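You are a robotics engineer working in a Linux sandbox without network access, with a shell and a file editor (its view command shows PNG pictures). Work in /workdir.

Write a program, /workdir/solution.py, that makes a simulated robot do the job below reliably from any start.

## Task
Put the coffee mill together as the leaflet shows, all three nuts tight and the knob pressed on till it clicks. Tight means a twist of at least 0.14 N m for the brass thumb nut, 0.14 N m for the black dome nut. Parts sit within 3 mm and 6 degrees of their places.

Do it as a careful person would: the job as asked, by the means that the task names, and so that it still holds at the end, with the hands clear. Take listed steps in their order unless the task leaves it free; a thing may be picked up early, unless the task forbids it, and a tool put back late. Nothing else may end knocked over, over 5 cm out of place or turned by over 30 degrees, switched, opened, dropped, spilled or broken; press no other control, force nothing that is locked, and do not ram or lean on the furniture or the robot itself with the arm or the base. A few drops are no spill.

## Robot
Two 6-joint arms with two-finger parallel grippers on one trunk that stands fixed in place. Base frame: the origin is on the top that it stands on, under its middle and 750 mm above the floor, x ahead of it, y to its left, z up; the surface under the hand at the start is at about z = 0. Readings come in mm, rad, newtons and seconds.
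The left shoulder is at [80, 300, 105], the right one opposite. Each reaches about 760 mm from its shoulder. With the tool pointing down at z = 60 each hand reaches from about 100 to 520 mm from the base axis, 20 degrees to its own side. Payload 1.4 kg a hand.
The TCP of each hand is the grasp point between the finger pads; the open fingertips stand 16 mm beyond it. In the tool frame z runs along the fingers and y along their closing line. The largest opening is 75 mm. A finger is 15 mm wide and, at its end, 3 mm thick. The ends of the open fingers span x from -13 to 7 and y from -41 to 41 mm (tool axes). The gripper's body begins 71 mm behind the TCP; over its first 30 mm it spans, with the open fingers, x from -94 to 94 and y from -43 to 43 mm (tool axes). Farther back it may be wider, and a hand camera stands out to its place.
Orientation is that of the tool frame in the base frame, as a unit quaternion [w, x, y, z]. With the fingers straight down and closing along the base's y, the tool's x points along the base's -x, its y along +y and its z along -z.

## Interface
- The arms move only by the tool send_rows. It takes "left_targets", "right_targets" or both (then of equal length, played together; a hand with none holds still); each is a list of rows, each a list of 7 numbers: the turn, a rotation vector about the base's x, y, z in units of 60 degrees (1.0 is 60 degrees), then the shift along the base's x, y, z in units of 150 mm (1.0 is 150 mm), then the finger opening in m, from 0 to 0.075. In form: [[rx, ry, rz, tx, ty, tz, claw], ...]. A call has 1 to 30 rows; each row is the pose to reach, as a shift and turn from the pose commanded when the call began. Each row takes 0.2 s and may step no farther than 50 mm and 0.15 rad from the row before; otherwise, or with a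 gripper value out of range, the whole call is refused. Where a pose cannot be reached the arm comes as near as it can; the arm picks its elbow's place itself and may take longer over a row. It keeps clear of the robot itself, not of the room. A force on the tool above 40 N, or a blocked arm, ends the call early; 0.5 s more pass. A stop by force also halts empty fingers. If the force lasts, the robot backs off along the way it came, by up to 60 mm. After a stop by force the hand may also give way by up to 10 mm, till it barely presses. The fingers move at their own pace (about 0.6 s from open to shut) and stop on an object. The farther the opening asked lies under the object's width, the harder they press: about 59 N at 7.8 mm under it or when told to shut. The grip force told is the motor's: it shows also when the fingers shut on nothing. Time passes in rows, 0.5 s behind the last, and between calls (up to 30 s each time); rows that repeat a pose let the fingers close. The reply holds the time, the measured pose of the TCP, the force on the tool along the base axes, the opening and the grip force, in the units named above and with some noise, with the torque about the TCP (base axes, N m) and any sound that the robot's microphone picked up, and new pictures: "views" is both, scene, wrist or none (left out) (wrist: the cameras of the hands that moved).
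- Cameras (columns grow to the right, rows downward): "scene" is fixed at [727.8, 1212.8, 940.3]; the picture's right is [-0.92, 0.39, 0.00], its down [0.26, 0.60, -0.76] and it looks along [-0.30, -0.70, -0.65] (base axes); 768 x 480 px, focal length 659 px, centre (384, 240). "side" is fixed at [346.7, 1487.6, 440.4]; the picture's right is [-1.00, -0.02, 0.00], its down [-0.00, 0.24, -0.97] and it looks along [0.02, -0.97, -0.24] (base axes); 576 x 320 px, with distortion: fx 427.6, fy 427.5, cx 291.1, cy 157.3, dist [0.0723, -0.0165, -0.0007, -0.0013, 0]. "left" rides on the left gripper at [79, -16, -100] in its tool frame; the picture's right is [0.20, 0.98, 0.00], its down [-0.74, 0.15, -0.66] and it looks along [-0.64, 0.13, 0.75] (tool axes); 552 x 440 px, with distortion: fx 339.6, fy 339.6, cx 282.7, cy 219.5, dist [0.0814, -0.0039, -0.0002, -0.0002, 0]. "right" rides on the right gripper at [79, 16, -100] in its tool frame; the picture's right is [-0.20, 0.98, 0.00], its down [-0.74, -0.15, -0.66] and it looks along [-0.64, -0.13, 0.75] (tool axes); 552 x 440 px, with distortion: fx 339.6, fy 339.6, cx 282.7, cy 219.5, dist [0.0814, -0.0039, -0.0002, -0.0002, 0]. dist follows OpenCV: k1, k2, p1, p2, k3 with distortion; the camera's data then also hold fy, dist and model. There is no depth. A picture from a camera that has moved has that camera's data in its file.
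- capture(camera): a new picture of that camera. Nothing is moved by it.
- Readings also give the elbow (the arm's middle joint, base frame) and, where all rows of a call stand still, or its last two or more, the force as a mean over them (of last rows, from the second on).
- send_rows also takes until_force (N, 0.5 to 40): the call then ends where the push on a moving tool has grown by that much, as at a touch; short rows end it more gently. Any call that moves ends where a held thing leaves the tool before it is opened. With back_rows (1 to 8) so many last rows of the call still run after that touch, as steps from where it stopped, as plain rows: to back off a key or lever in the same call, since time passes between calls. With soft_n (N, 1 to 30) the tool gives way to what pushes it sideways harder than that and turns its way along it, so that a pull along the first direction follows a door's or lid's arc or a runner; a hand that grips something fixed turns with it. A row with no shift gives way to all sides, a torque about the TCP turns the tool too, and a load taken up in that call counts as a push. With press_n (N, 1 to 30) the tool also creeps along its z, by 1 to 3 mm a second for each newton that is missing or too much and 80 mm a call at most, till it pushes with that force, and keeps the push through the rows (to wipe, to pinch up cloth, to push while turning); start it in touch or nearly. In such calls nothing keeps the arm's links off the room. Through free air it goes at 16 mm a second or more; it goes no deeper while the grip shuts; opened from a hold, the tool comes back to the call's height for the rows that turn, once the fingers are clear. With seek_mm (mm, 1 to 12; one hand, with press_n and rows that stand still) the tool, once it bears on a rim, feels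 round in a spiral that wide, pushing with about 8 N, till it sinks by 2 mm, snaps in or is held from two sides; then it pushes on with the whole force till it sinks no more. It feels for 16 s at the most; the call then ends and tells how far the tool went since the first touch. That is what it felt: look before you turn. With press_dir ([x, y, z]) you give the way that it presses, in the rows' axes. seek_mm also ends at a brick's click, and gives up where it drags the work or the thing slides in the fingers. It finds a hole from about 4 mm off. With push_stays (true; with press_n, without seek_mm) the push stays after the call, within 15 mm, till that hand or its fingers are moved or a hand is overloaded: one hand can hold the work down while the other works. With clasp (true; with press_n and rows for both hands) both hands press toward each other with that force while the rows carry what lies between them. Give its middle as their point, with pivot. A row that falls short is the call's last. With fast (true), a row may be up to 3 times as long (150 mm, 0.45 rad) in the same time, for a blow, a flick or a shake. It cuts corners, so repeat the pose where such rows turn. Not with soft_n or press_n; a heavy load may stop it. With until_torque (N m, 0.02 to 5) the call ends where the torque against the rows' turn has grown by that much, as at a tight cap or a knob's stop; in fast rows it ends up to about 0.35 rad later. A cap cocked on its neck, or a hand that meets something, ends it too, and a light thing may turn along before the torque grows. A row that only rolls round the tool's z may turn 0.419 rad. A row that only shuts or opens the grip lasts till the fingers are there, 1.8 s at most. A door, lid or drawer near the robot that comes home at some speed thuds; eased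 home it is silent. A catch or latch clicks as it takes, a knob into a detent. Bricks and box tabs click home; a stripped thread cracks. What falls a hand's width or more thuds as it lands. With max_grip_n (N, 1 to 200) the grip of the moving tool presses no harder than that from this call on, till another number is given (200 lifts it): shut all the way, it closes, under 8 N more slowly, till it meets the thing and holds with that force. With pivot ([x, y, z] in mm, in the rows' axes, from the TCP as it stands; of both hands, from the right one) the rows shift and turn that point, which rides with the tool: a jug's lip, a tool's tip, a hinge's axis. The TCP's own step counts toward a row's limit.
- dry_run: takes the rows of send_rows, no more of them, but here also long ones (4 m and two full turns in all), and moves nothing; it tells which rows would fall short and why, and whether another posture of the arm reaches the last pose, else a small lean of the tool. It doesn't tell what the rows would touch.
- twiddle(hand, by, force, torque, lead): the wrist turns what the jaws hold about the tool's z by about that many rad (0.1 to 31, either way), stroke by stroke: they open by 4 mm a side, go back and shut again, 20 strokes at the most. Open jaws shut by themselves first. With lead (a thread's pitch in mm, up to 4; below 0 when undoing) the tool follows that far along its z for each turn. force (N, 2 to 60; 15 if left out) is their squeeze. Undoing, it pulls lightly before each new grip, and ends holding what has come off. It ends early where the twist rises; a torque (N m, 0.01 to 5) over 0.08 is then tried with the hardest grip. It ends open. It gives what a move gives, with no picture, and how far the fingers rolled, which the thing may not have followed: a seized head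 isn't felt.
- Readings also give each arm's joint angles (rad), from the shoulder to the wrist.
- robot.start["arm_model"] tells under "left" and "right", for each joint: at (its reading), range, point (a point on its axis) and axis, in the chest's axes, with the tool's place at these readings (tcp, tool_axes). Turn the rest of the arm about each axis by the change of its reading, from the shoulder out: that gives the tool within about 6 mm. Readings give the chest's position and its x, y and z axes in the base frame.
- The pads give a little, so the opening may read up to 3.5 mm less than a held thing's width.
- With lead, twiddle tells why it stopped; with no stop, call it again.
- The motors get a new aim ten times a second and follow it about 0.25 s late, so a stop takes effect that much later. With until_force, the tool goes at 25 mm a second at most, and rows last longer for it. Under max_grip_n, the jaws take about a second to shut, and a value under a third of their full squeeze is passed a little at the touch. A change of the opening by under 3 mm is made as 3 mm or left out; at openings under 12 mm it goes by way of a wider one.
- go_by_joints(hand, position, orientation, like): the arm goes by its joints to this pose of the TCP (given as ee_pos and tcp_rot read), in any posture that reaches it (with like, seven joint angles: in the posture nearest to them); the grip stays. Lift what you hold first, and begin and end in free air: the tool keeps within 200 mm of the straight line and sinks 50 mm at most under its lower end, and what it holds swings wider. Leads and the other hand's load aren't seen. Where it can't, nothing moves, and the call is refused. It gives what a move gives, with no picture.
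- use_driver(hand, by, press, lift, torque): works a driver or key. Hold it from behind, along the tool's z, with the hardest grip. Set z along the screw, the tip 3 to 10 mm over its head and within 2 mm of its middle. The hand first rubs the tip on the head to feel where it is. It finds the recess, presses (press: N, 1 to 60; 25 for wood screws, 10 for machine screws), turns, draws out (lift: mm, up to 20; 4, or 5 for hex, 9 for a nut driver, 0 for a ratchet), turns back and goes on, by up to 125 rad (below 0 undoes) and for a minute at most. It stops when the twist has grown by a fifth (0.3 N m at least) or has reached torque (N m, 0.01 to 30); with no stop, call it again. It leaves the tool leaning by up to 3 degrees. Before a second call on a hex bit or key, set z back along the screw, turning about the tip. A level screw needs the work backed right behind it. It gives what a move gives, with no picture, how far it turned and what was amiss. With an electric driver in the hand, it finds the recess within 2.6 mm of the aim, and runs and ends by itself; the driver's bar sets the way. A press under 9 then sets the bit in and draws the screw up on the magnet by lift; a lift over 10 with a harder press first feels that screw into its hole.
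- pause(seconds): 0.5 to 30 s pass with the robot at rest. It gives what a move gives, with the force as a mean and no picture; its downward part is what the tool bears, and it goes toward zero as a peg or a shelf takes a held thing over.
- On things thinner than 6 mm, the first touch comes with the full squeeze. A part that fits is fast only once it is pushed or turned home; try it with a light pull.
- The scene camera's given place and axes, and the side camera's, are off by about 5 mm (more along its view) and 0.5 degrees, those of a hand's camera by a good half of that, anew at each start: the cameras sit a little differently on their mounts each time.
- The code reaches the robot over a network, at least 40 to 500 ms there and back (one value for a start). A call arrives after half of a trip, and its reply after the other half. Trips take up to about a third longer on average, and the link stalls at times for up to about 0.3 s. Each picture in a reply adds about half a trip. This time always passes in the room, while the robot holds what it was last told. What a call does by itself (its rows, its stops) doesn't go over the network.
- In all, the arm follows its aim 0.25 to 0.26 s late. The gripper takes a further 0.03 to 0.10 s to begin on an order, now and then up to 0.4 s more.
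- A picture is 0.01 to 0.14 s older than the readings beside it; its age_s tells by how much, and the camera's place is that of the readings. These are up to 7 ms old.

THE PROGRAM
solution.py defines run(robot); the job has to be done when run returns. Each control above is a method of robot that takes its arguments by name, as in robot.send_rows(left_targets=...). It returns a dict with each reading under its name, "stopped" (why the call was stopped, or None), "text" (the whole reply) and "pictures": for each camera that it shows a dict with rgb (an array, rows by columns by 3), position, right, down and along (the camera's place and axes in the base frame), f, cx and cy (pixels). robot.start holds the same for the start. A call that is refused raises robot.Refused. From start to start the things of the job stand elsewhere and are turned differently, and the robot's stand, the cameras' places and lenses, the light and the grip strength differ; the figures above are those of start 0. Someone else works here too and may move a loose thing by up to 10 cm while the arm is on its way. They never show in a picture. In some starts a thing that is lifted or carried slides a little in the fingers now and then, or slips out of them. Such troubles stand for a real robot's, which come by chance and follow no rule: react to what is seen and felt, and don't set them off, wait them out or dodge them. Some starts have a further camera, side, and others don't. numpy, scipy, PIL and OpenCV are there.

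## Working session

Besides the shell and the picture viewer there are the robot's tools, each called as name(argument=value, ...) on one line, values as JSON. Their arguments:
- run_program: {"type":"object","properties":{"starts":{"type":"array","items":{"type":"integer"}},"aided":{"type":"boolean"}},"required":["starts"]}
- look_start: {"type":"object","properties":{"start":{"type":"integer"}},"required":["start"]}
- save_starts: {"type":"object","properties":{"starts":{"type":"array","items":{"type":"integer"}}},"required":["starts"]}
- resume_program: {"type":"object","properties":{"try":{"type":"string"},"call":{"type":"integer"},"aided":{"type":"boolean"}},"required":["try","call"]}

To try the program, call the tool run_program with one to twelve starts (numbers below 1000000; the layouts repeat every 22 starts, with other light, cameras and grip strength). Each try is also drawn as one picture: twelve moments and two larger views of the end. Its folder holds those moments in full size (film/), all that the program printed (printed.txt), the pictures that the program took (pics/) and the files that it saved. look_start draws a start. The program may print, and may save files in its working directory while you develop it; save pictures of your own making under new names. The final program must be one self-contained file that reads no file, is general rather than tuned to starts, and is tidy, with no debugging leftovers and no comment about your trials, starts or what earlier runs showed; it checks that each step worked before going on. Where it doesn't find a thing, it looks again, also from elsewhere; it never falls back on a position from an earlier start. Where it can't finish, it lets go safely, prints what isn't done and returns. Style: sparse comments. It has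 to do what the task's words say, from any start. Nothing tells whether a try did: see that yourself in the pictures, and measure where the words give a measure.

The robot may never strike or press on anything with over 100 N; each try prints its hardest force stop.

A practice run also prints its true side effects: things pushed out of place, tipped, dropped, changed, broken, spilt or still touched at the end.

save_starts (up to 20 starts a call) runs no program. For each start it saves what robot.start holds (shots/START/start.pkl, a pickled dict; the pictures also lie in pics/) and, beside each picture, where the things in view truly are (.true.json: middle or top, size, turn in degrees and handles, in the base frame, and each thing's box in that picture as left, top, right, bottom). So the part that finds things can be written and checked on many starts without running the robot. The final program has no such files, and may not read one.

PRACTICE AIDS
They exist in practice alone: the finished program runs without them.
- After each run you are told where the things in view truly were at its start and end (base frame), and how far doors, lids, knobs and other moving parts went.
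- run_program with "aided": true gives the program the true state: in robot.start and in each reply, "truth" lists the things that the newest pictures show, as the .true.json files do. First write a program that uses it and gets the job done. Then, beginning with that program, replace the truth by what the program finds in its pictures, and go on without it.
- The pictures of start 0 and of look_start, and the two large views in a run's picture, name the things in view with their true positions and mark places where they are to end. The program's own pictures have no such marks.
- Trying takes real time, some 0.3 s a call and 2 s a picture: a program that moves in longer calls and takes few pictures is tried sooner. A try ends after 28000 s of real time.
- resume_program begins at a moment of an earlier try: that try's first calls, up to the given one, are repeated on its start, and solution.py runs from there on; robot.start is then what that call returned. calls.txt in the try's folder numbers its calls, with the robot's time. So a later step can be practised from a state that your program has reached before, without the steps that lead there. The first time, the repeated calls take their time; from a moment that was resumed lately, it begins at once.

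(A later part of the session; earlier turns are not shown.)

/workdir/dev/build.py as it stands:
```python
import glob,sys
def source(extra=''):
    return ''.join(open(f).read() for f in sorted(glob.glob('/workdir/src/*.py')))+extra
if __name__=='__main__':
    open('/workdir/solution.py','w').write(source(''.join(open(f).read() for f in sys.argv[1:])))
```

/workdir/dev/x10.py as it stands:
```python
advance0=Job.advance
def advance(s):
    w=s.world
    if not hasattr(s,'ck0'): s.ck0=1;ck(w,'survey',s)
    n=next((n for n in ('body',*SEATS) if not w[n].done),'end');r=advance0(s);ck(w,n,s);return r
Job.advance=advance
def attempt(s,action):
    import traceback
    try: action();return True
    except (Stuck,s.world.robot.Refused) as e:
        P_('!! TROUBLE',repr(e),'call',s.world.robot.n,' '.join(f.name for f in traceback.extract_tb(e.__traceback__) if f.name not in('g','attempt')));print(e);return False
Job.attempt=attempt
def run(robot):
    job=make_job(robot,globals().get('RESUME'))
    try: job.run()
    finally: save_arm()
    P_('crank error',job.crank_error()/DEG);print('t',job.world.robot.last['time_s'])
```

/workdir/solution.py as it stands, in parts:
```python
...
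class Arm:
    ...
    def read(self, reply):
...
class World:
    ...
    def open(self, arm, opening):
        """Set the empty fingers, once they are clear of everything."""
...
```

```bash
cd /workdir && cat src/75_planning.py
```

```text
# ---------------------------------------------------------------- where parts are held and where they belong

TURNS = np.arange(24) * PI / 12


class Hold:
    """Where an upright part is pinched: fingertips down to `level`, across `width`, first opened by `gap` more.
    With a gap below zero the fingers go into a hollow and spread. A `spare` hold is for carrying only."""

    def __init__(self, level, width, headings=TURNS / DEG, at=(0, 0), gap=20, leans=range(-132, 133, 6), spare=False,
                 frame=np.eye(4)):
        self.level, self.width, self.at, self.spare, self.frame = level, width, at, spare, frame
        self.opening, self.shut = width + gap, 0.0 if gap > 0 else OPEN
        self.tools = [self.tool(heading * DEG, lean * DEG) for heading in headings for lean in leans]

    def tool(self, heading, lean):
        R = hand_turn(heading, lean)
        p = vec(*self.at, 0) - R @ PAD
        p[2] = self.level - min(R[2] @ (x, 0, TIP) for x in (-5.4, 5.9))
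        return self.frame @ pose(p, R)


class Seat:
    """Where a part belongs on its parent. Along z of `frame` it is free above `clear`, may catch at the
    `gates` and comes to rest or is let go at `rest`."""

    def __init__(self, parent, place, gates, clear, play, rest=0.0, lean=46, frame=np.eye(4), spot=(0, 0)):
        self.parent, self.place, self.gates, self.clear, self.play = parent, place, gates, clear, play
        self.rest, self.lean, self.frame, self.spot = rest, lean * DEG, frame, spot
        self.level = frame[2, 2] < 0.5

    def way(self, home):
        poses = [home @ self.frame @ pose((*self.spot, h)) @ inv(self.frame) for h in (self.rest, self.clear + 8)]
        return poses + [lifted(poses[-1], RISE)] * int(self.level)


RISE = 45.0
LYING = pose(R=[(0, 0, -1), (-1, 0, 0), (0, 1, 0)])
ACROSS = [h + d for h in (0, 180) for d in (0, 15, -15, 30, -30)]
HOLDS = {
    "body": [Hold(64, 28, gap=-16, leans=(16, 22, 28))],
    "drawer": [Hold(31, 7.9, (0, 180), (0, -3.95), 12)] + [
        Hold(22, 4.9, (90, 270), (x, 45), spare=True) for x in (-42, 42)],
    "ring": [Hold(14, 41.7, [h + d for h in (0, 180) for d in range(-45, 46, 15)])],
    "spindle": [Hold(50, 9.8)],
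    "hopper": [Hold(36.5, 18.8, ACROSS, gap=16)] + [
        Hold(36.5, 3.1, (a - 90, a + 90), 38.5 * rz(a * DEG)[:2, 0], 16, range(30, 61, 6), True)
        for a in (25, 40, 55, 125, 140, 155, 205, 220, 235, 305, 320, 335)],
    "nut": [Hold(4.5, 21.5, gap=16)],
    "lid": [Hold(7, 29.8)],
    "wheel": [Hold(1.5, 39)],
    "crank": [Hold(1, 23.3, (0, 15, -15, 180, 165, 195), gap=16), Hold(11, 5.9, at=(CRANK, 0), spare=True)] + [
        Hold(1, 14, (0, 180), (x, 0), 16, spare=True) for x in (35, 58)],
    "dome": [Hold(2.5, 21.4)],
    "knob": [Hold(22, 28.6), Hold(-6, 40, (0, 180), (0, 20), 16, range(-42, 49, 6), True, LYING)],
}
PUSHER = Hold(13, 0, (), (0, -31))
SEATS = {
    "drawer": Seat("body", (0, FRONT, SILL), [107.4], 109, 1.5, 38, 31, pose((0, 107.35, 0)) @ FORWARD, (0, 4.5)),
    "ring": Seat("body", (0, 0, POCKET), [14], 14, 1.0, 6),
    "spindle": Seat("body", (0, 0, POCKET), [8], 30, 0.6),
    "hopper": Seat("body", (0, 0, PLATE), [54.5, 41.9, 33.5, 17, 8], 91, 0.8),
    "nut 1": Seat("body", (STUD, STUD, PLATE + EAR), [12.5], 13, 0.8, 6.3),
    "nut 2": Seat("body", (-STUD, -STUD, PLATE + EAR), [12.5], 13, 0.8, 6.3),
    "lid": Seat("spindle", (0, 0, 60), [45, 32.4, 24], 45, 0.6),
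    "wheel": Seat("spindle", (0, 0, 74), [31, 18.4, 10], 31, 0.8),
    "crank": Seat("spindle", (0, 0, 84), [21, 8.4], 21, 0.6),
    "dome": Seat("spindle", (0, 0, 91.4), [13.6], 14, 0.8, 6.7),
    "knob": Seat("crank", (CRANK, 0, 7.4), [15.8], 16, 0.6, 10, 31),
}
STAND = Seat("block", (0, 0, 14), [8], 10, 0.6)
SNUG = spread(1.0, 2.0)
LOOSE = {"spindle": spread(0.3, (0.3, 0.3, 12)), "crank": about((19, 0, 0), spread(0.8, (2, 4, 5)))}
FOOT = (-70, -70), (70, 70)
LANE = (-52, -212), (52, -65)


class Move:
    """An arm, how it holds a thing (G: the tool in the thing's axes) and the pose that the thing is to get."""

    def __init__(self, arm, thing, hold, G, goal):
        self.arm, self.thing, self.hold, self.G, self.goal = arm, thing, hold, G, goal


def filled(P):
    """Points all over the convex figure that the points P span on the table."""
    corners = P[ConvexHull(P[:, :2]).vertices, :2]
    rim = np.vstack([np.linspace(a, b, math.ceil(norm(b - a) / 10), endpoint=False)
                     for a, b in zip(corners, np.roll(corners, -1, 0))])
    rim = rim[np.unique(np.round(rim / 7), axis=0, return_index=True)[1]]
    return np.vstack([rim.mean(0) + (rim[::k] - rim.mean(0)) * s for k, s in ((1, 1), (2, 0.65), (4, 0.3))])


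def corners_of(rectangle):
    return np.array([(x, y, 0) for x, _ in rectangle for _, y in rectangle], float)


def gaps(poses, rectangle, P):
    """For each pose, how far the points P stay outside a rectangle in its axes."""
    Q = (P - poses[:, None, :2, 3]) @ poses[:, :2, :2]
    return np.linalg.norm(np.maximum(np.maximum(rectangle[0] - Q, Q - rectangle[1]), 0), axis=2).min(1)


def longest_run(good):
    """Indices of the longest unbroken stretch of a ring of flags, counting down."""
    n = len(good)
    runs = ([*itertools.takewhile(lambda i: good[i], ((k - j) % n for j in range(n)))] for k in range(n))
    return max(runs, key=len)


class Planner:
    def __init__(self, world):
        self.world, self.site, self.whim, self.tried = world, None, 0.0, []
        self.holds = {kind: [hold for hold in holds for _ in hold.tools] for kind, holds in HOLDS.items()}
        self.tools = {kind: np.array([G for hold in holds for G in hold.tools]) for kind, holds in HOLDS.items()}
        self.spare = {kind: np.array([hold.spare for hold in holds]) for kind, holds in self.holds.items()}
        self.feet = np.vstack([circle(r, 40, *a.base[:2, 3]) for a in world.arms for r in (100, 60)] + [circle(60, 30)])

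    def on_table(self, poses, rectangle):
        P = (poses[:, None, :2, :2] @ corners_of(rectangle)[:, :2, None])[..., 0] + poses[:, None, :2, 3]
        return np.all(self.world.beyond_table(P) < 10, 1)

    def outline(self, thing):
        return filled(apply(thing.T, thing.solid.hull))

    def home(self, name, site=None):
        """Where a part will be, with the body at its site and the crank as the leaflet has it."""
        if name == "body":
            return self.site if site is None else site
        return self.home(SEATS[name].parent, site) @ pose(SEATS[name].place)

    def homes(self, thing):
        seat, turns = SEATS[thing.name], thing.solid.turns or 24
        parent = self.world[seat.parent]
        T = parent.T @ pose(seat.place) if parent.done else self.home(thing.name)
        turns = (4 if parent.done else 24) if thing.name == "crank" else turns
        return [T @ flat(0, 0, 2 * PI * k / turns) for k in range(turns)]

    # ------------------------------------------------------------ carrying a part

    def ease(self, arm, thing, ways, seat=None, grips=slice(None)):
        """The cost of each grip (columns) for taking a thing through each list of poses (rows)."""
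        ways, tools = np.asarray(ways), self.tools[thing.kind][grips]
        if len(ways) > 1 and len(ways) * len(tools) > 20000:
            return np.vstack([self.ease(arm, thing, half, seat, grips) for half in np.array_split(ways, 2)])
        T = ways[:, :, None] @ tools
        lean, spare = np.arccos(np.clip(-T[..., 2, 2], -1, 1)), self.spare[thing.kind][grips]
        camera = T[..., :3, :] @ (87, 0, -107, 1) - arm.base[:3, 3] * (1, 1, 0)
        fine = (lean < seat.lean) & ~spare if seat else lean < 62 * DEG
        fine &= (np.abs(T[..., 2, 1]) < 0.2) & (T[..., 2, :] @ (-94, 0, -62, 1) > 2) & (camera[..., 2] > 21)
        fine &= np.hypot(camera[..., 0], camera[..., 1]) > 85
        if seat is SEATS["knob"] and self.whim < 2:
            fine &= T[..., 2, 0] < 0.15  # the camera has to see under the knob
        cost = np.full(fine.shape, np.inf)
        cost[fine] = arm.strain(arm.backward(T[fine])) + 0.6 * lean[fine] ** 2
        return cost.max(1) + 0.5 * spare

    def passage(self, arm, thing, way, grip, obstacles):
        """Joint values for a grip along a list of poses, if the open hand has room there; else None."""
        G, opening = self.tools[thing.kind][grip], self.holds[thing.kind][grip].opening
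        path = [arm.solve(T @ G, 0.03) for T in [way[0], lifted(way[0], 15), *way[1:]]]
        if any(q is None for q in path) or self.world.room(arm, path, opening, None, obstacles, -2, True) < 0.5:
            return None
        itself = [(thing.solid, way[0])] * (thing.name != "body")
        return path if self.world.room(arm, path[:2], opening, None, itself, -2, True) > -0.5 else None

    def takes(self, arm, thing, skip=(), most=40):
        """The easiest grips by which an arm can take a thing where it lies: {grip: (cost, joint values)}."""
        way = [thing.T, lifted(thing.T, self.rise(thing))]
        cost, obstacles = self.ease(arm, thing, [way])[0], self.world.obstacles(skip=[thing, *skip])
        cost, found = cost + self.whim * self.world.rng.random(len(cost)), {}
        for grip in np.argsort(cost)[:np.isfinite(cost).sum()]:
            path = self.passage(arm, thing, way, grip, obstacles) if len(found) < most else None
            if path:
                opening = self.holds[thing.kind][grip].opening
                hands = ((q, *balls(arm, q, opening)) for q in path)
                cramp = max(24 - min(self_room(arm, q, P[:n], r[:n]) for q, P, r, n in hands), 0) / 6
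                cramp += max(12 - self.world.room(arm, path[:1], opening, None, obstacles, -50, True), 0) / 3
                found[grip] = cost[grip] + cramp + self.staleness(thing.T @ self.tools[thing.kind][grip]), path
        return found

    def staleness(self, T):
        """A cost for coming near the tool poses that this step has tried already."""
        return 2 * sum(norm(twist(other, T) * (1, 1, 1, 150, 150, 150)) < 75 for other in self.tried)

    def rise(self, thing):
        """How far a thing has to be lifted to come free."""
        seat = SEATS.get(thing.name)
        if seat and not seat.level and thing.parent is self.world[seat.parent]:
            return max(20.0, seat.clear + 8 - (thing.node.T[2, 3] - seat.place[2]))
        return RISE

    def choose(self, thing, goals, ways, extra, seat=None):
        """The cheapest move that takes a thing through one of the ways."""
        options, obstacles = [], self.world.obstacles(skip=[thing])
        takes = {arm: self.takes(arm, thing, most=150) for arm in self.world.arms}
        for arm, found in takes.items():
            grips = list(found)
            cost = 2 * self.ease(arm, thing, ways, seat, grips) + [found[g][0] for g in grips] + extra[:, None]
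            order = np.argsort(cost, None)[:min(1500, np.isfinite(cost).sum())]
            options += [(cost[k, n], arm, k, grips[n]) for k, n in zip(*np.unravel_index(order, cost.shape))]
        barred, best, least = set(), None, np.inf
        for cost, arm, k, grip in sorted(options, key=lambda o: o[0]):
            G, hold = self.tools[thing.kind][grip], self.holds[thing.kind][grip]
            key = arm, *np.round((ways[k][0] @ G)[:3].ravel() * 20)
            if cost >= least or key in barred or (arm, grip) in barred:
                continue
            path = self.passage(arm, thing, ways[k], grip, obstacles)
            if path and seat:
                cost += max(10 - self.world.room(arm, path[:1], hold.opening, None, obstacles, -50, True), 0) / 4
                cost += self.staleness(ways[k][0] @ G)
            if path and cost < least:
                if not arm.allowed(takes[arm][grip][1][::-1], hold.opening):
                    key = arm, grip
                elif arm.allowed(path[::-1], hold.opening):
                    best, least = Move(arm, thing, hold, G, goals[k]), cost
            barred.add(key)
        return best

    def to_seat(self, thing):
        seat, homes = SEATS[thing.name], self.homes(thing)
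        extra = np.zeros(len(homes))
        if thing.name == "crank":
            toward = bearing(self.world.right.base[:3, 3] - homes[0][:3, 3])
            extra += [abs(wrap(yaw_of(T) - toward)) < 50 * DEG for T in homes]
        move = self.choose(thing, homes, np.array([seat.way(T) for T in homes]), extra, seat)
        if move:
            move.goal = inv(self.world[seat.parent].T) @ move.goal
        return move

    def to_spot(self, thing, shun=None):
        """A move to a free spot of the table from which the thing is easier to fit."""
        world, seat = self.world, SEATS[thing.name]
        taken = [self.outline(t) for t in world.things.values() if t.known and t is not thing and not t.done]
        taken += [self.feet, filled(apply(self.site, corners_of(FOOT)))]
        if not world["drawer"].done and thing.name != "drawer":
            taken.append(filled(apply(self.site, corners_of(LANE) * (0.8, 1, 1))))
        if shun:
            taken += [circle(r, 30, *shun.middle[:2]) for r in (40, 80)]
        attitudes = [np.eye(4)] * (thing.name != "spindle")
        if tilt_of(thing.T) > 150 * DEG:
            tools = [self.tools[thing.kind][grip] for arm in world.arms for grip in self.takes(arm, thing, most=2)]
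            attitudes = [thing.solid.resting(0, 0, ry(PI / 2) @ rz(-bearing(G[:3, 2]))) for G in tools]
        elif tilt_of(thing.T) > 20 * DEG:
            attitudes.append(shifted(thing.T, thing.middle * (-1, -1, 0)))
        gives = {arm: self.ease(arm, thing, [seat.way(T) for T in self.homes(thing)], seat).min(0)
                 for arm in world.arms}
        goals, extra = [], []
        for attitude in attitudes:
            shape = apply(attitude, thing.solid.hull)[:, :2]
            rectangle = shape.min(0), shape.max(0)
            spots = np.array([flat(*at) for at in itertools.product(range(60, 520, 30), range(-210, 720, 30), TURNS)])
            spots = spots[self.on_table(spots, rectangle)]
            gap = np.concatenate([gaps(s, rectangle, np.vstack(taken)) for s in np.array_split(spots, 12)])
            cost = (np.maximum(55 - gap, 0) / 30) ** 2 + np.linalg.norm(spots[:, :3, 3] - thing.middle, axis=1) / 1500
            ways = np.stack([spots @ attitude, lifted(spots @ attitude, RISE)], 1)[gap > 12]
            stands = tilt_of(attitude) < 20 * DEG
            promise = np.full(len(ways), np.inf)
            for arm, give in gives.items():
                then = 2 * give
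                if not stands and goals:
                    some = np.array(goals[:400])
                    then = np.minimum(then, 3 + self.ease(arm, thing, np.stack([some, lifted(some, RISE)], 1)).min(0))
                grips = np.argsort(then)[:min(150 if stands else 400, np.isfinite(then).sum())]
                if len(grips) and len(ways):
                    promise = np.minimum(promise, (self.ease(arm, thing, ways, grips=grips) + then[grips]).min(1))
            cost = cost[gap > 12] + np.minimum(promise, 15) + 0.3 * world.rng.random(len(ways))
< truncated lines 268-297 >
...r(self, thing, possible):
        """A move that takes away a neighbour without which something is possible."""
        near = [t for t in self.loose() if t is not thing and norm(t.middle - thing.middle) < 320]
        near.sort(key=lambda t: norm(t.middle - thing.middle))
        skips = [[t] for t in near] + [near[:n] for n in range(2, len(near) + 1)]
        for skip in skips if not possible(thing, ()) and possible(thing, near) else ():
            for other in skip if possible(thing, skip) else ():
                move = self.to_spot(other, thing)
                if move:
                    return move
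        return None

    # ------------------------------------------------------------ pushing a part

    def remoteness(self, point):
        return min(norm((point - arm.base[:3, 3])[:2]) for arm in self.world.arms)

    def slides(self, thing, skip):
        """Ways to push a thing over or to a better place, best first: direction, distance, the pusher's height."""
        world, outline, options = self.world, self.outline(thing), []
        if thing.name in ("hopper", "ring") and abs(thing.T[2, 2]) < 0.5:
            options.append((-1, -unit(thing.T[:3, 2] * (1, 1, 0)), 0.8 * thing.top, 0.72 * thing.top))
        others = [t for t in world.things.values() if t.known and not t.parent and t not in (thing, *skip)]
        taken = np.vstack([self.feet, *map(self.outline, others)])
        for way, far in itertools.product([rz(turn)[:, 0] for turn in TURNS], (45, 75, 110)):
            gap = [cdist(outline + way[:2] * d, taken).min() for d in np.linspace(0, far, 6)]
            if min(gap[1:]) > min(gap[0] - 2, 12) and world.beyond_table(outline + way[:2] * far).max() < 10:
                end = shifted(thing.T, way * far)
                cost = min(6, *(self.ease(arm, thing, [[end, lifted(end, RISE)]]).min() for arm in world.arms))
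                cost += (max(70 - gap[-1], 0) / 30) ** 2 + max(self.remoteness(thing.middle + way * far) - 500, 0) / 30
                options.append((cost + self.whim * world.rng.random(), way, far, 0.0))
        return [option[1:] for option in sorted(options, key=lambda o: o[0])]

    def pushers(self, thing, way, height):
        """Arms, openings and tool poses that put fingertips, or the end of a held part, behind a thing."""
        world, sides = self.world, ConvexHull(self.outline(thing)).equations
        size = np.min(-(sides[:, :2] @ thing.middle[:2] + sides[:, 2]) / np.maximum(sides[:, :2] @ -way[:2], 1e-6))
        for arm, lean in itertools.product(world.arms, range(-18, 76, 3)):
            heading, load = bearing(thing.middle - arm.base[:3, 3]), world.carried(arm)
            abreast = wrap(bearing(way) - heading, PI)
            shapes = [(arm.width if load else 0, bank, 0) for bank in (0, PI / 2, -PI / 2)]
            if not load:
                shapes += [(OPEN, bank, 4) for bank in (PI / 2, -PI / 2) if lean >= 40]
                shapes += [(14, abreast, -25)] * (abs(math.sin(lean * DEG) * math.sin(abreast)) < 0.3)
            for width, bank, cost in shapes:
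                R, fingers = hand_turn(heading, lean * DEG, bank), SKIN + (0, width / 2, 0)
                P = (apply(load[1], load[0].skin) if load else np.vstack([fingers, fingers * (1, -1, 1)])) @ R.T
                tip = R[:, 2] * TIP if cost < 0 else P[P[:, 2] < P[:, 2].min() + 2].mean(0)
                for margin in (24, 16, 8):
                    T = pose(thing.middle - way * (size + margin) - tip, R)
                    T[2, 3] = height + 3 * bool(load) - P[:, 2].min()
                    q = arm.solve(T, 0.01)
                    if q is not None:
                        gap = world.room(arm, [q], width, load, [(thing.solid, thing.T)], -20, True)
                        yield abs(lean) - 0.5 * margin + 2 * max(5 - gap, 0) + cost, arm, width, T, size + margin

    def nudging(self, thing, skip=()):
        """An arm, its opening, a tool pose behind a thing and the push that makes it easier to take; or None."""
        world = self.world
        for way, far, height in () if thing.parent else self.slides(thing, skip)[:40]:
            for _, arm, width, T, lap in sorted(self.pushers(thing, way, height), key=lambda o: o[0])[:60]:
                poses = [lifted(T, RISE)] + [shifted(T, way * d) for d in np.linspace(0, lap + far, 6)]
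                path, load = [arm.solve(P, 0.01) for P in poses], world.carried(arm)
                if all(q is not None for q in path) and world.room(arm, path, width, load, [], -2, True) > 0:
                    room = world.room(arm, path, width, load, world.obstacles(arm, [thing, *skip]), -20, True)
                    if room > max(5 - 4 * self.whim, -2) and arm.allowed(path, width):
                        return arm, width, T, way * (lap + far)
        return None

    def pushing(self, drawer, only=None):
        """An arm and its tool poses (above, before the knob, with the drawer shut) to push the drawer in."""
        world, options = self.world, []
        home, obstacles = world["body"].T @ pose(SEATS["drawer"].place), world.obstacles(skip=[drawer])
        before = home @ pose((0, min(0, (inv(home) @ drawer.T)[1, 3]) - 12, 0))
        for arm, heading, lean in itertools.product([only] if only else world.arms, (0, PI), range(-24, 37, 6)):
            G = turned(PUSHER.tool(heading, lean * DEG), vec(10 * DEG, 0, 0), vec(0, -31, 13))
            poses = [lifted(before @ G, RISE), before @ G, home @ G]
            path = [arm.solve(T, 0.05) for T in poses]
            if all(q is not None for q in path) and world.room(arm, path, 0, None, obstacles, alone=True) > 2:
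                options.append((max(arm.strain(q) for q in path) + (lean * DEG) ** 2, arm, poses))
        if not options:
            raise Stuck("the drawer cannot be pushed in")
        return min(options, key=lambda o: o[0])[1:]

    # ------------------------------------------------------------ turning a nut

    def mill(self, site, names=("body", "drawer", "spindle", "hopper")):
        """What stands in the way of the hands once the mill is built up at a site."""
        world = self.world
        return ([(world[n].solid, self.home(n, site)) for n in names] +
                [(world[n].solid, world[n].T) for n in ("easel", "block") if world[n].known])

    def circles(self, arm, thing, axis, obstacles):
        """For some leans: the grip, and joint values at every turn about a nut where the open hand has room."""
        hold = HOLDS[thing.kind][0]
        for lean in (8, 16, 24, 32, 40):
            G, ring = lifted(hold.tool(0, lean * DEG), 2.5 * (thing.kind == "dome")), []
            for turn in np.arange(48) * PI / 24:
                q, above = (arm.solve(axis @ flat(0, 0, turn, height) @ G, 0.05) for height in (0, 8))
                free = q is not None and above is not None
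                free = free and self.world.room(arm, [q], hold.width + 12, None, obstacles, alone=True) > 2
                ring.append(q if free else None)
            yield G, ring

    def posts(self, arm, axis, obstacles, crank):
        """Tool poses (outside, inside the crank's circle) in which shut fingers bar the crank's way."""
        toward = bearing(arm.base[:3, 3] - axis[:3, 3])
        for side, lean in itertools.product(np.arange(-60, 61, 15) * DEG, (50 * DEG, 65 * DEG, 80 * DEG)):
            out, R = rz(toward + side)[:, 0], hand_turn(toward + side + PI, lean)
            poses = [pose(axis[:3, 3] + out * r - 24 * UP - R @ (5.9, 0, TIP), R) for r in (115, 70)]
            path = [arm.solve(T, 0.05) for T in poses]
            if crank is not None and abs(wrap(toward + side - crank)) < 25 * DEG or any(q is None for q in path):
                continue
            if self.world.room(arm, path, 0, None, obstacles, alone=True) > 8:
                yield poses, outer_balls(arm, path[1], 0), float(arm.strain(path[1]))

    def turning(self, thing, site, obstacles, crank=None):
        """How to turn a nut: (worth, arm, grip, stroke as (from, to), the other hand's post), or None."""
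        axis, options = self.home(thing.name, site), []
        for arm in self.world.arms:
            if options and max(o[0] for o in options) > 90 * DEG:
                break
            posts, extra = [(None, None, 0)], []
            if thing.name == "dome":
                posts = list(self.posts(self.world.other(arm), axis, obstacles, crank))
                extra = [(self.world.solids["sweep"], self.home("crank", site))]
            for G, ring in self.circles(arm, thing, axis, obstacles + extra) if posts else ():
                hands = [q is not None and outer_balls(arm, q, 35) for q in ring]
                for post, shape, strain in posts:
                    run = longest_run([h is not False and (post is None or apart(h, shape) > 16) for h in hands])
                    span = (len(run) - 1) * PI / 24
                    if span > 45 * DEG:
                        worth = min(span, 170 * DEG) + 0.8 * (-G[2, 2] - 1) - 0.2 * strain
                        options.append((worth, arm, G, (run[0] * PI / 24, run[0] * PI / 24 - span), post))
        return max(options, key=lambda o: o[0], default=None)

    # ------------------------------------------------------------ the body's site

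    def level_way(self, arm, body, G, goal, obstacles):
        """Joint values that lift the body, carry it upright to a pose and hold it above that."""
        def polar(T):
            d = T[:3, 3] - arm.base[:3, 3]
            return vec(bearing(d), math.hypot(d[0], d[1]), wrap(yaw_of(T @ G @ pose(R=DOWN)) - bearing(d)))

        start, end, load = polar(body.T), polar(goal), (body, inv(G))
        n = 2 + int(np.abs((end - start) * (300, 1, 100)).max() / 15)
        best, most = None, 8.0
        for bulge, rise in itertools.product((0, 50, -50, 100, 160), (60, 75, 45, 90, 32)):
            stations = start + np.outer(np.linspace(0, 1, n), end - start)
            stations[:, 1] += bulge * np.sin(np.linspace(0, PI, n))
            poses = (flat(*(arm.base[:2, 3] + far * rz(swing)[:2, 0]), swing + turn - yaw_of(G @ pose(R=DOWN)), rise)
                     for swing, far, turn in stations)
            path = list(itertools.takewhile(lambda q: q is not None, (arm.solve(T @ G, 0.03) for T in poses)))
            room = self.world.room(arm, path, 15, load, obstacles, alone=True) if len(path) == n else 0
            if room > 14:
                return path
            if room > most:
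                best, most = path, room
        return best

    def to_site(self, site, skip=()):
        """A move of the body to a site, with its way; or None."""
        body = self.world["body"]
        obstacles = self.world.obstacles(skip=[body, *skip])
        for arm in self.world.arms:
            for grip in self.takes(arm, body, skip):
                G = self.tools["body"][grip]
                if self.passage(arm, body, [site, lifted(site, RISE)], grip, obstacles):
                    move = Move(arm, body, HOLDS["body"][0], G, site)
                    move.path = self.level_way(arm, body, G, site, obstacles)
                    if move.path:
                        return move
        return None

    def in_the_way(self, sites, moved):
        """For each loose part, at which of the sites it would have to be cleared away, and how near it is."""
        for thing in self.loose():
            foot, lane = (gaps(sites, rectangle, self.outline(thing)) for rectangle in (FOOT, LANE))
            yield thing, moved & (foot < 22) | (lane < 10) & (thing.name != "drawer"), foot

    def workable(self, site):
        """Whether the steps that need most room can be done at a site."""
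        world, obstacles = self.world, self.mill(site, ["body"])
        drawer, seat = world["drawer"], SEATS["drawer"]
        way = seat.way(self.home("drawer", site))
        if not any(self.passage(arm, drawer, way, grip, obstacles) for arm in world.arms
                   for grip in np.flatnonzero(np.isfinite(self.ease(arm, drawer, [way], seat)[0]))):
            return False
        plans = (self.turning(world[name], site, self.mill(site)) for name in ("dome", "nut 1", "nut 2"))
        return all(plan and plan[0] > 65 * DEG for plan in plans)

    def choose_site(self):
        """Choose where the mill is built: both arms reach it there and the drawer has room to go in."""
        world, body, left = self.world, self.world["body"], self.world.left
        sites = np.array([flat(*body.T[:2, 3], yaw_of(body.T))] + [
            flat(*(left.base[:2, 3] + far * rz(swing * DEG)[:2, 0]), yaw)
            for far in range(240, 390, 20) for swing in range(-78, 19, 4) for yaw in TURNS])
        moved = np.arange(len(sites)) > 0
        cost = moved * 3 + np.linalg.norm(sites[:, :3, 3] - body.T[:3, 3], axis=1) / 400
        cost += (np.maximum(np.linalg.norm(sites[:, :3, 3] - world.right.base[:3, 3], axis=1) - 600, 0) / 90) ** 2
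        cost += (np.maximum(275 - np.linalg.norm(sites[:, :2, 3] - left.base[:2, 3], axis=1), 0) / 35) ** 2
        fixed = np.vstack([self.feet] + [self.outline(world[n]) for n in ("easel", "block") if world[n].known])
        cost[gaps(sites, LANE, fixed) < 10] = np.inf
        cost[moved & ((gaps(sites, FOOT, fixed) < 22) | ~self.on_table(sites, FOOT))] = np.inf
        for thing, blocks, gap in self.in_the_way(sites, moved):
            cost += np.where(blocks, 2 + (thing.solid.radius > 60), np.maximum(45 - gap, 0) / 45)
        sites, moved, cost = (a[np.isfinite(cost)] for a in (sites, moved, cost))
        for name, weight in (("drawer", 0.7), ("hopper", 0.3), ("knob", 0.7)):
            seat, thing = SEATS[name], world[name]
            ways = sites[:, None] @ np.array(seat.way(self.home(name, np.eye(4))))
            relays = [1.5 * np.isinf(self.ease(arm, thing, [[thing.T]])) * (name == "drawer") for arm in world.arms]
            cost += np.min([weight * self.ease(arm, thing, ways, seat) + relay + (arm is not left)
                            for arm, relay in zip(world.arms, relays)], (0, 2))
        lifts = [self.ease(arm, body, np.stack([sites, lifted(sites, RISE)], 1)) +
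                 self.ease(arm, body, [[body.T, lifted(body.T, 32)]]) for arm in world.arms]
        cost += np.where(moved, 0.3 * np.min(lifts, (0, 2)), 0)
        for _ in range(40):
            k = np.argmin(cost)
            if not np.isfinite(cost[k]):
                break
            blockers = [thing for thing, blocks, _ in self.in_the_way(sites[[k]], moved[[k]]) if blocks[0]]
            if (not moved[k] or self.to_site(sites[k], blockers)) and self.workable(sites[k]):
                self.site = sites[k]
                return bool(moved[k])
            close = np.linalg.norm(sites[:, :3, 3] - sites[k, :3, 3], axis=1) < 30
            cost[close & (sites[:, :3, 0] @ sites[k, :3, 0] > 0.9)] += 1.5
            cost[k] = np.inf
        raise Stuck("there is no room to build the mill")
```

```bash
cd /workdir && python dev/build.py dev/H.py dev/F0.py dev/x10.py && python -c "import ast;ast.parse(open('solution.py').read())" && wc -l solution.py
```

```text
3287 solution.py
```

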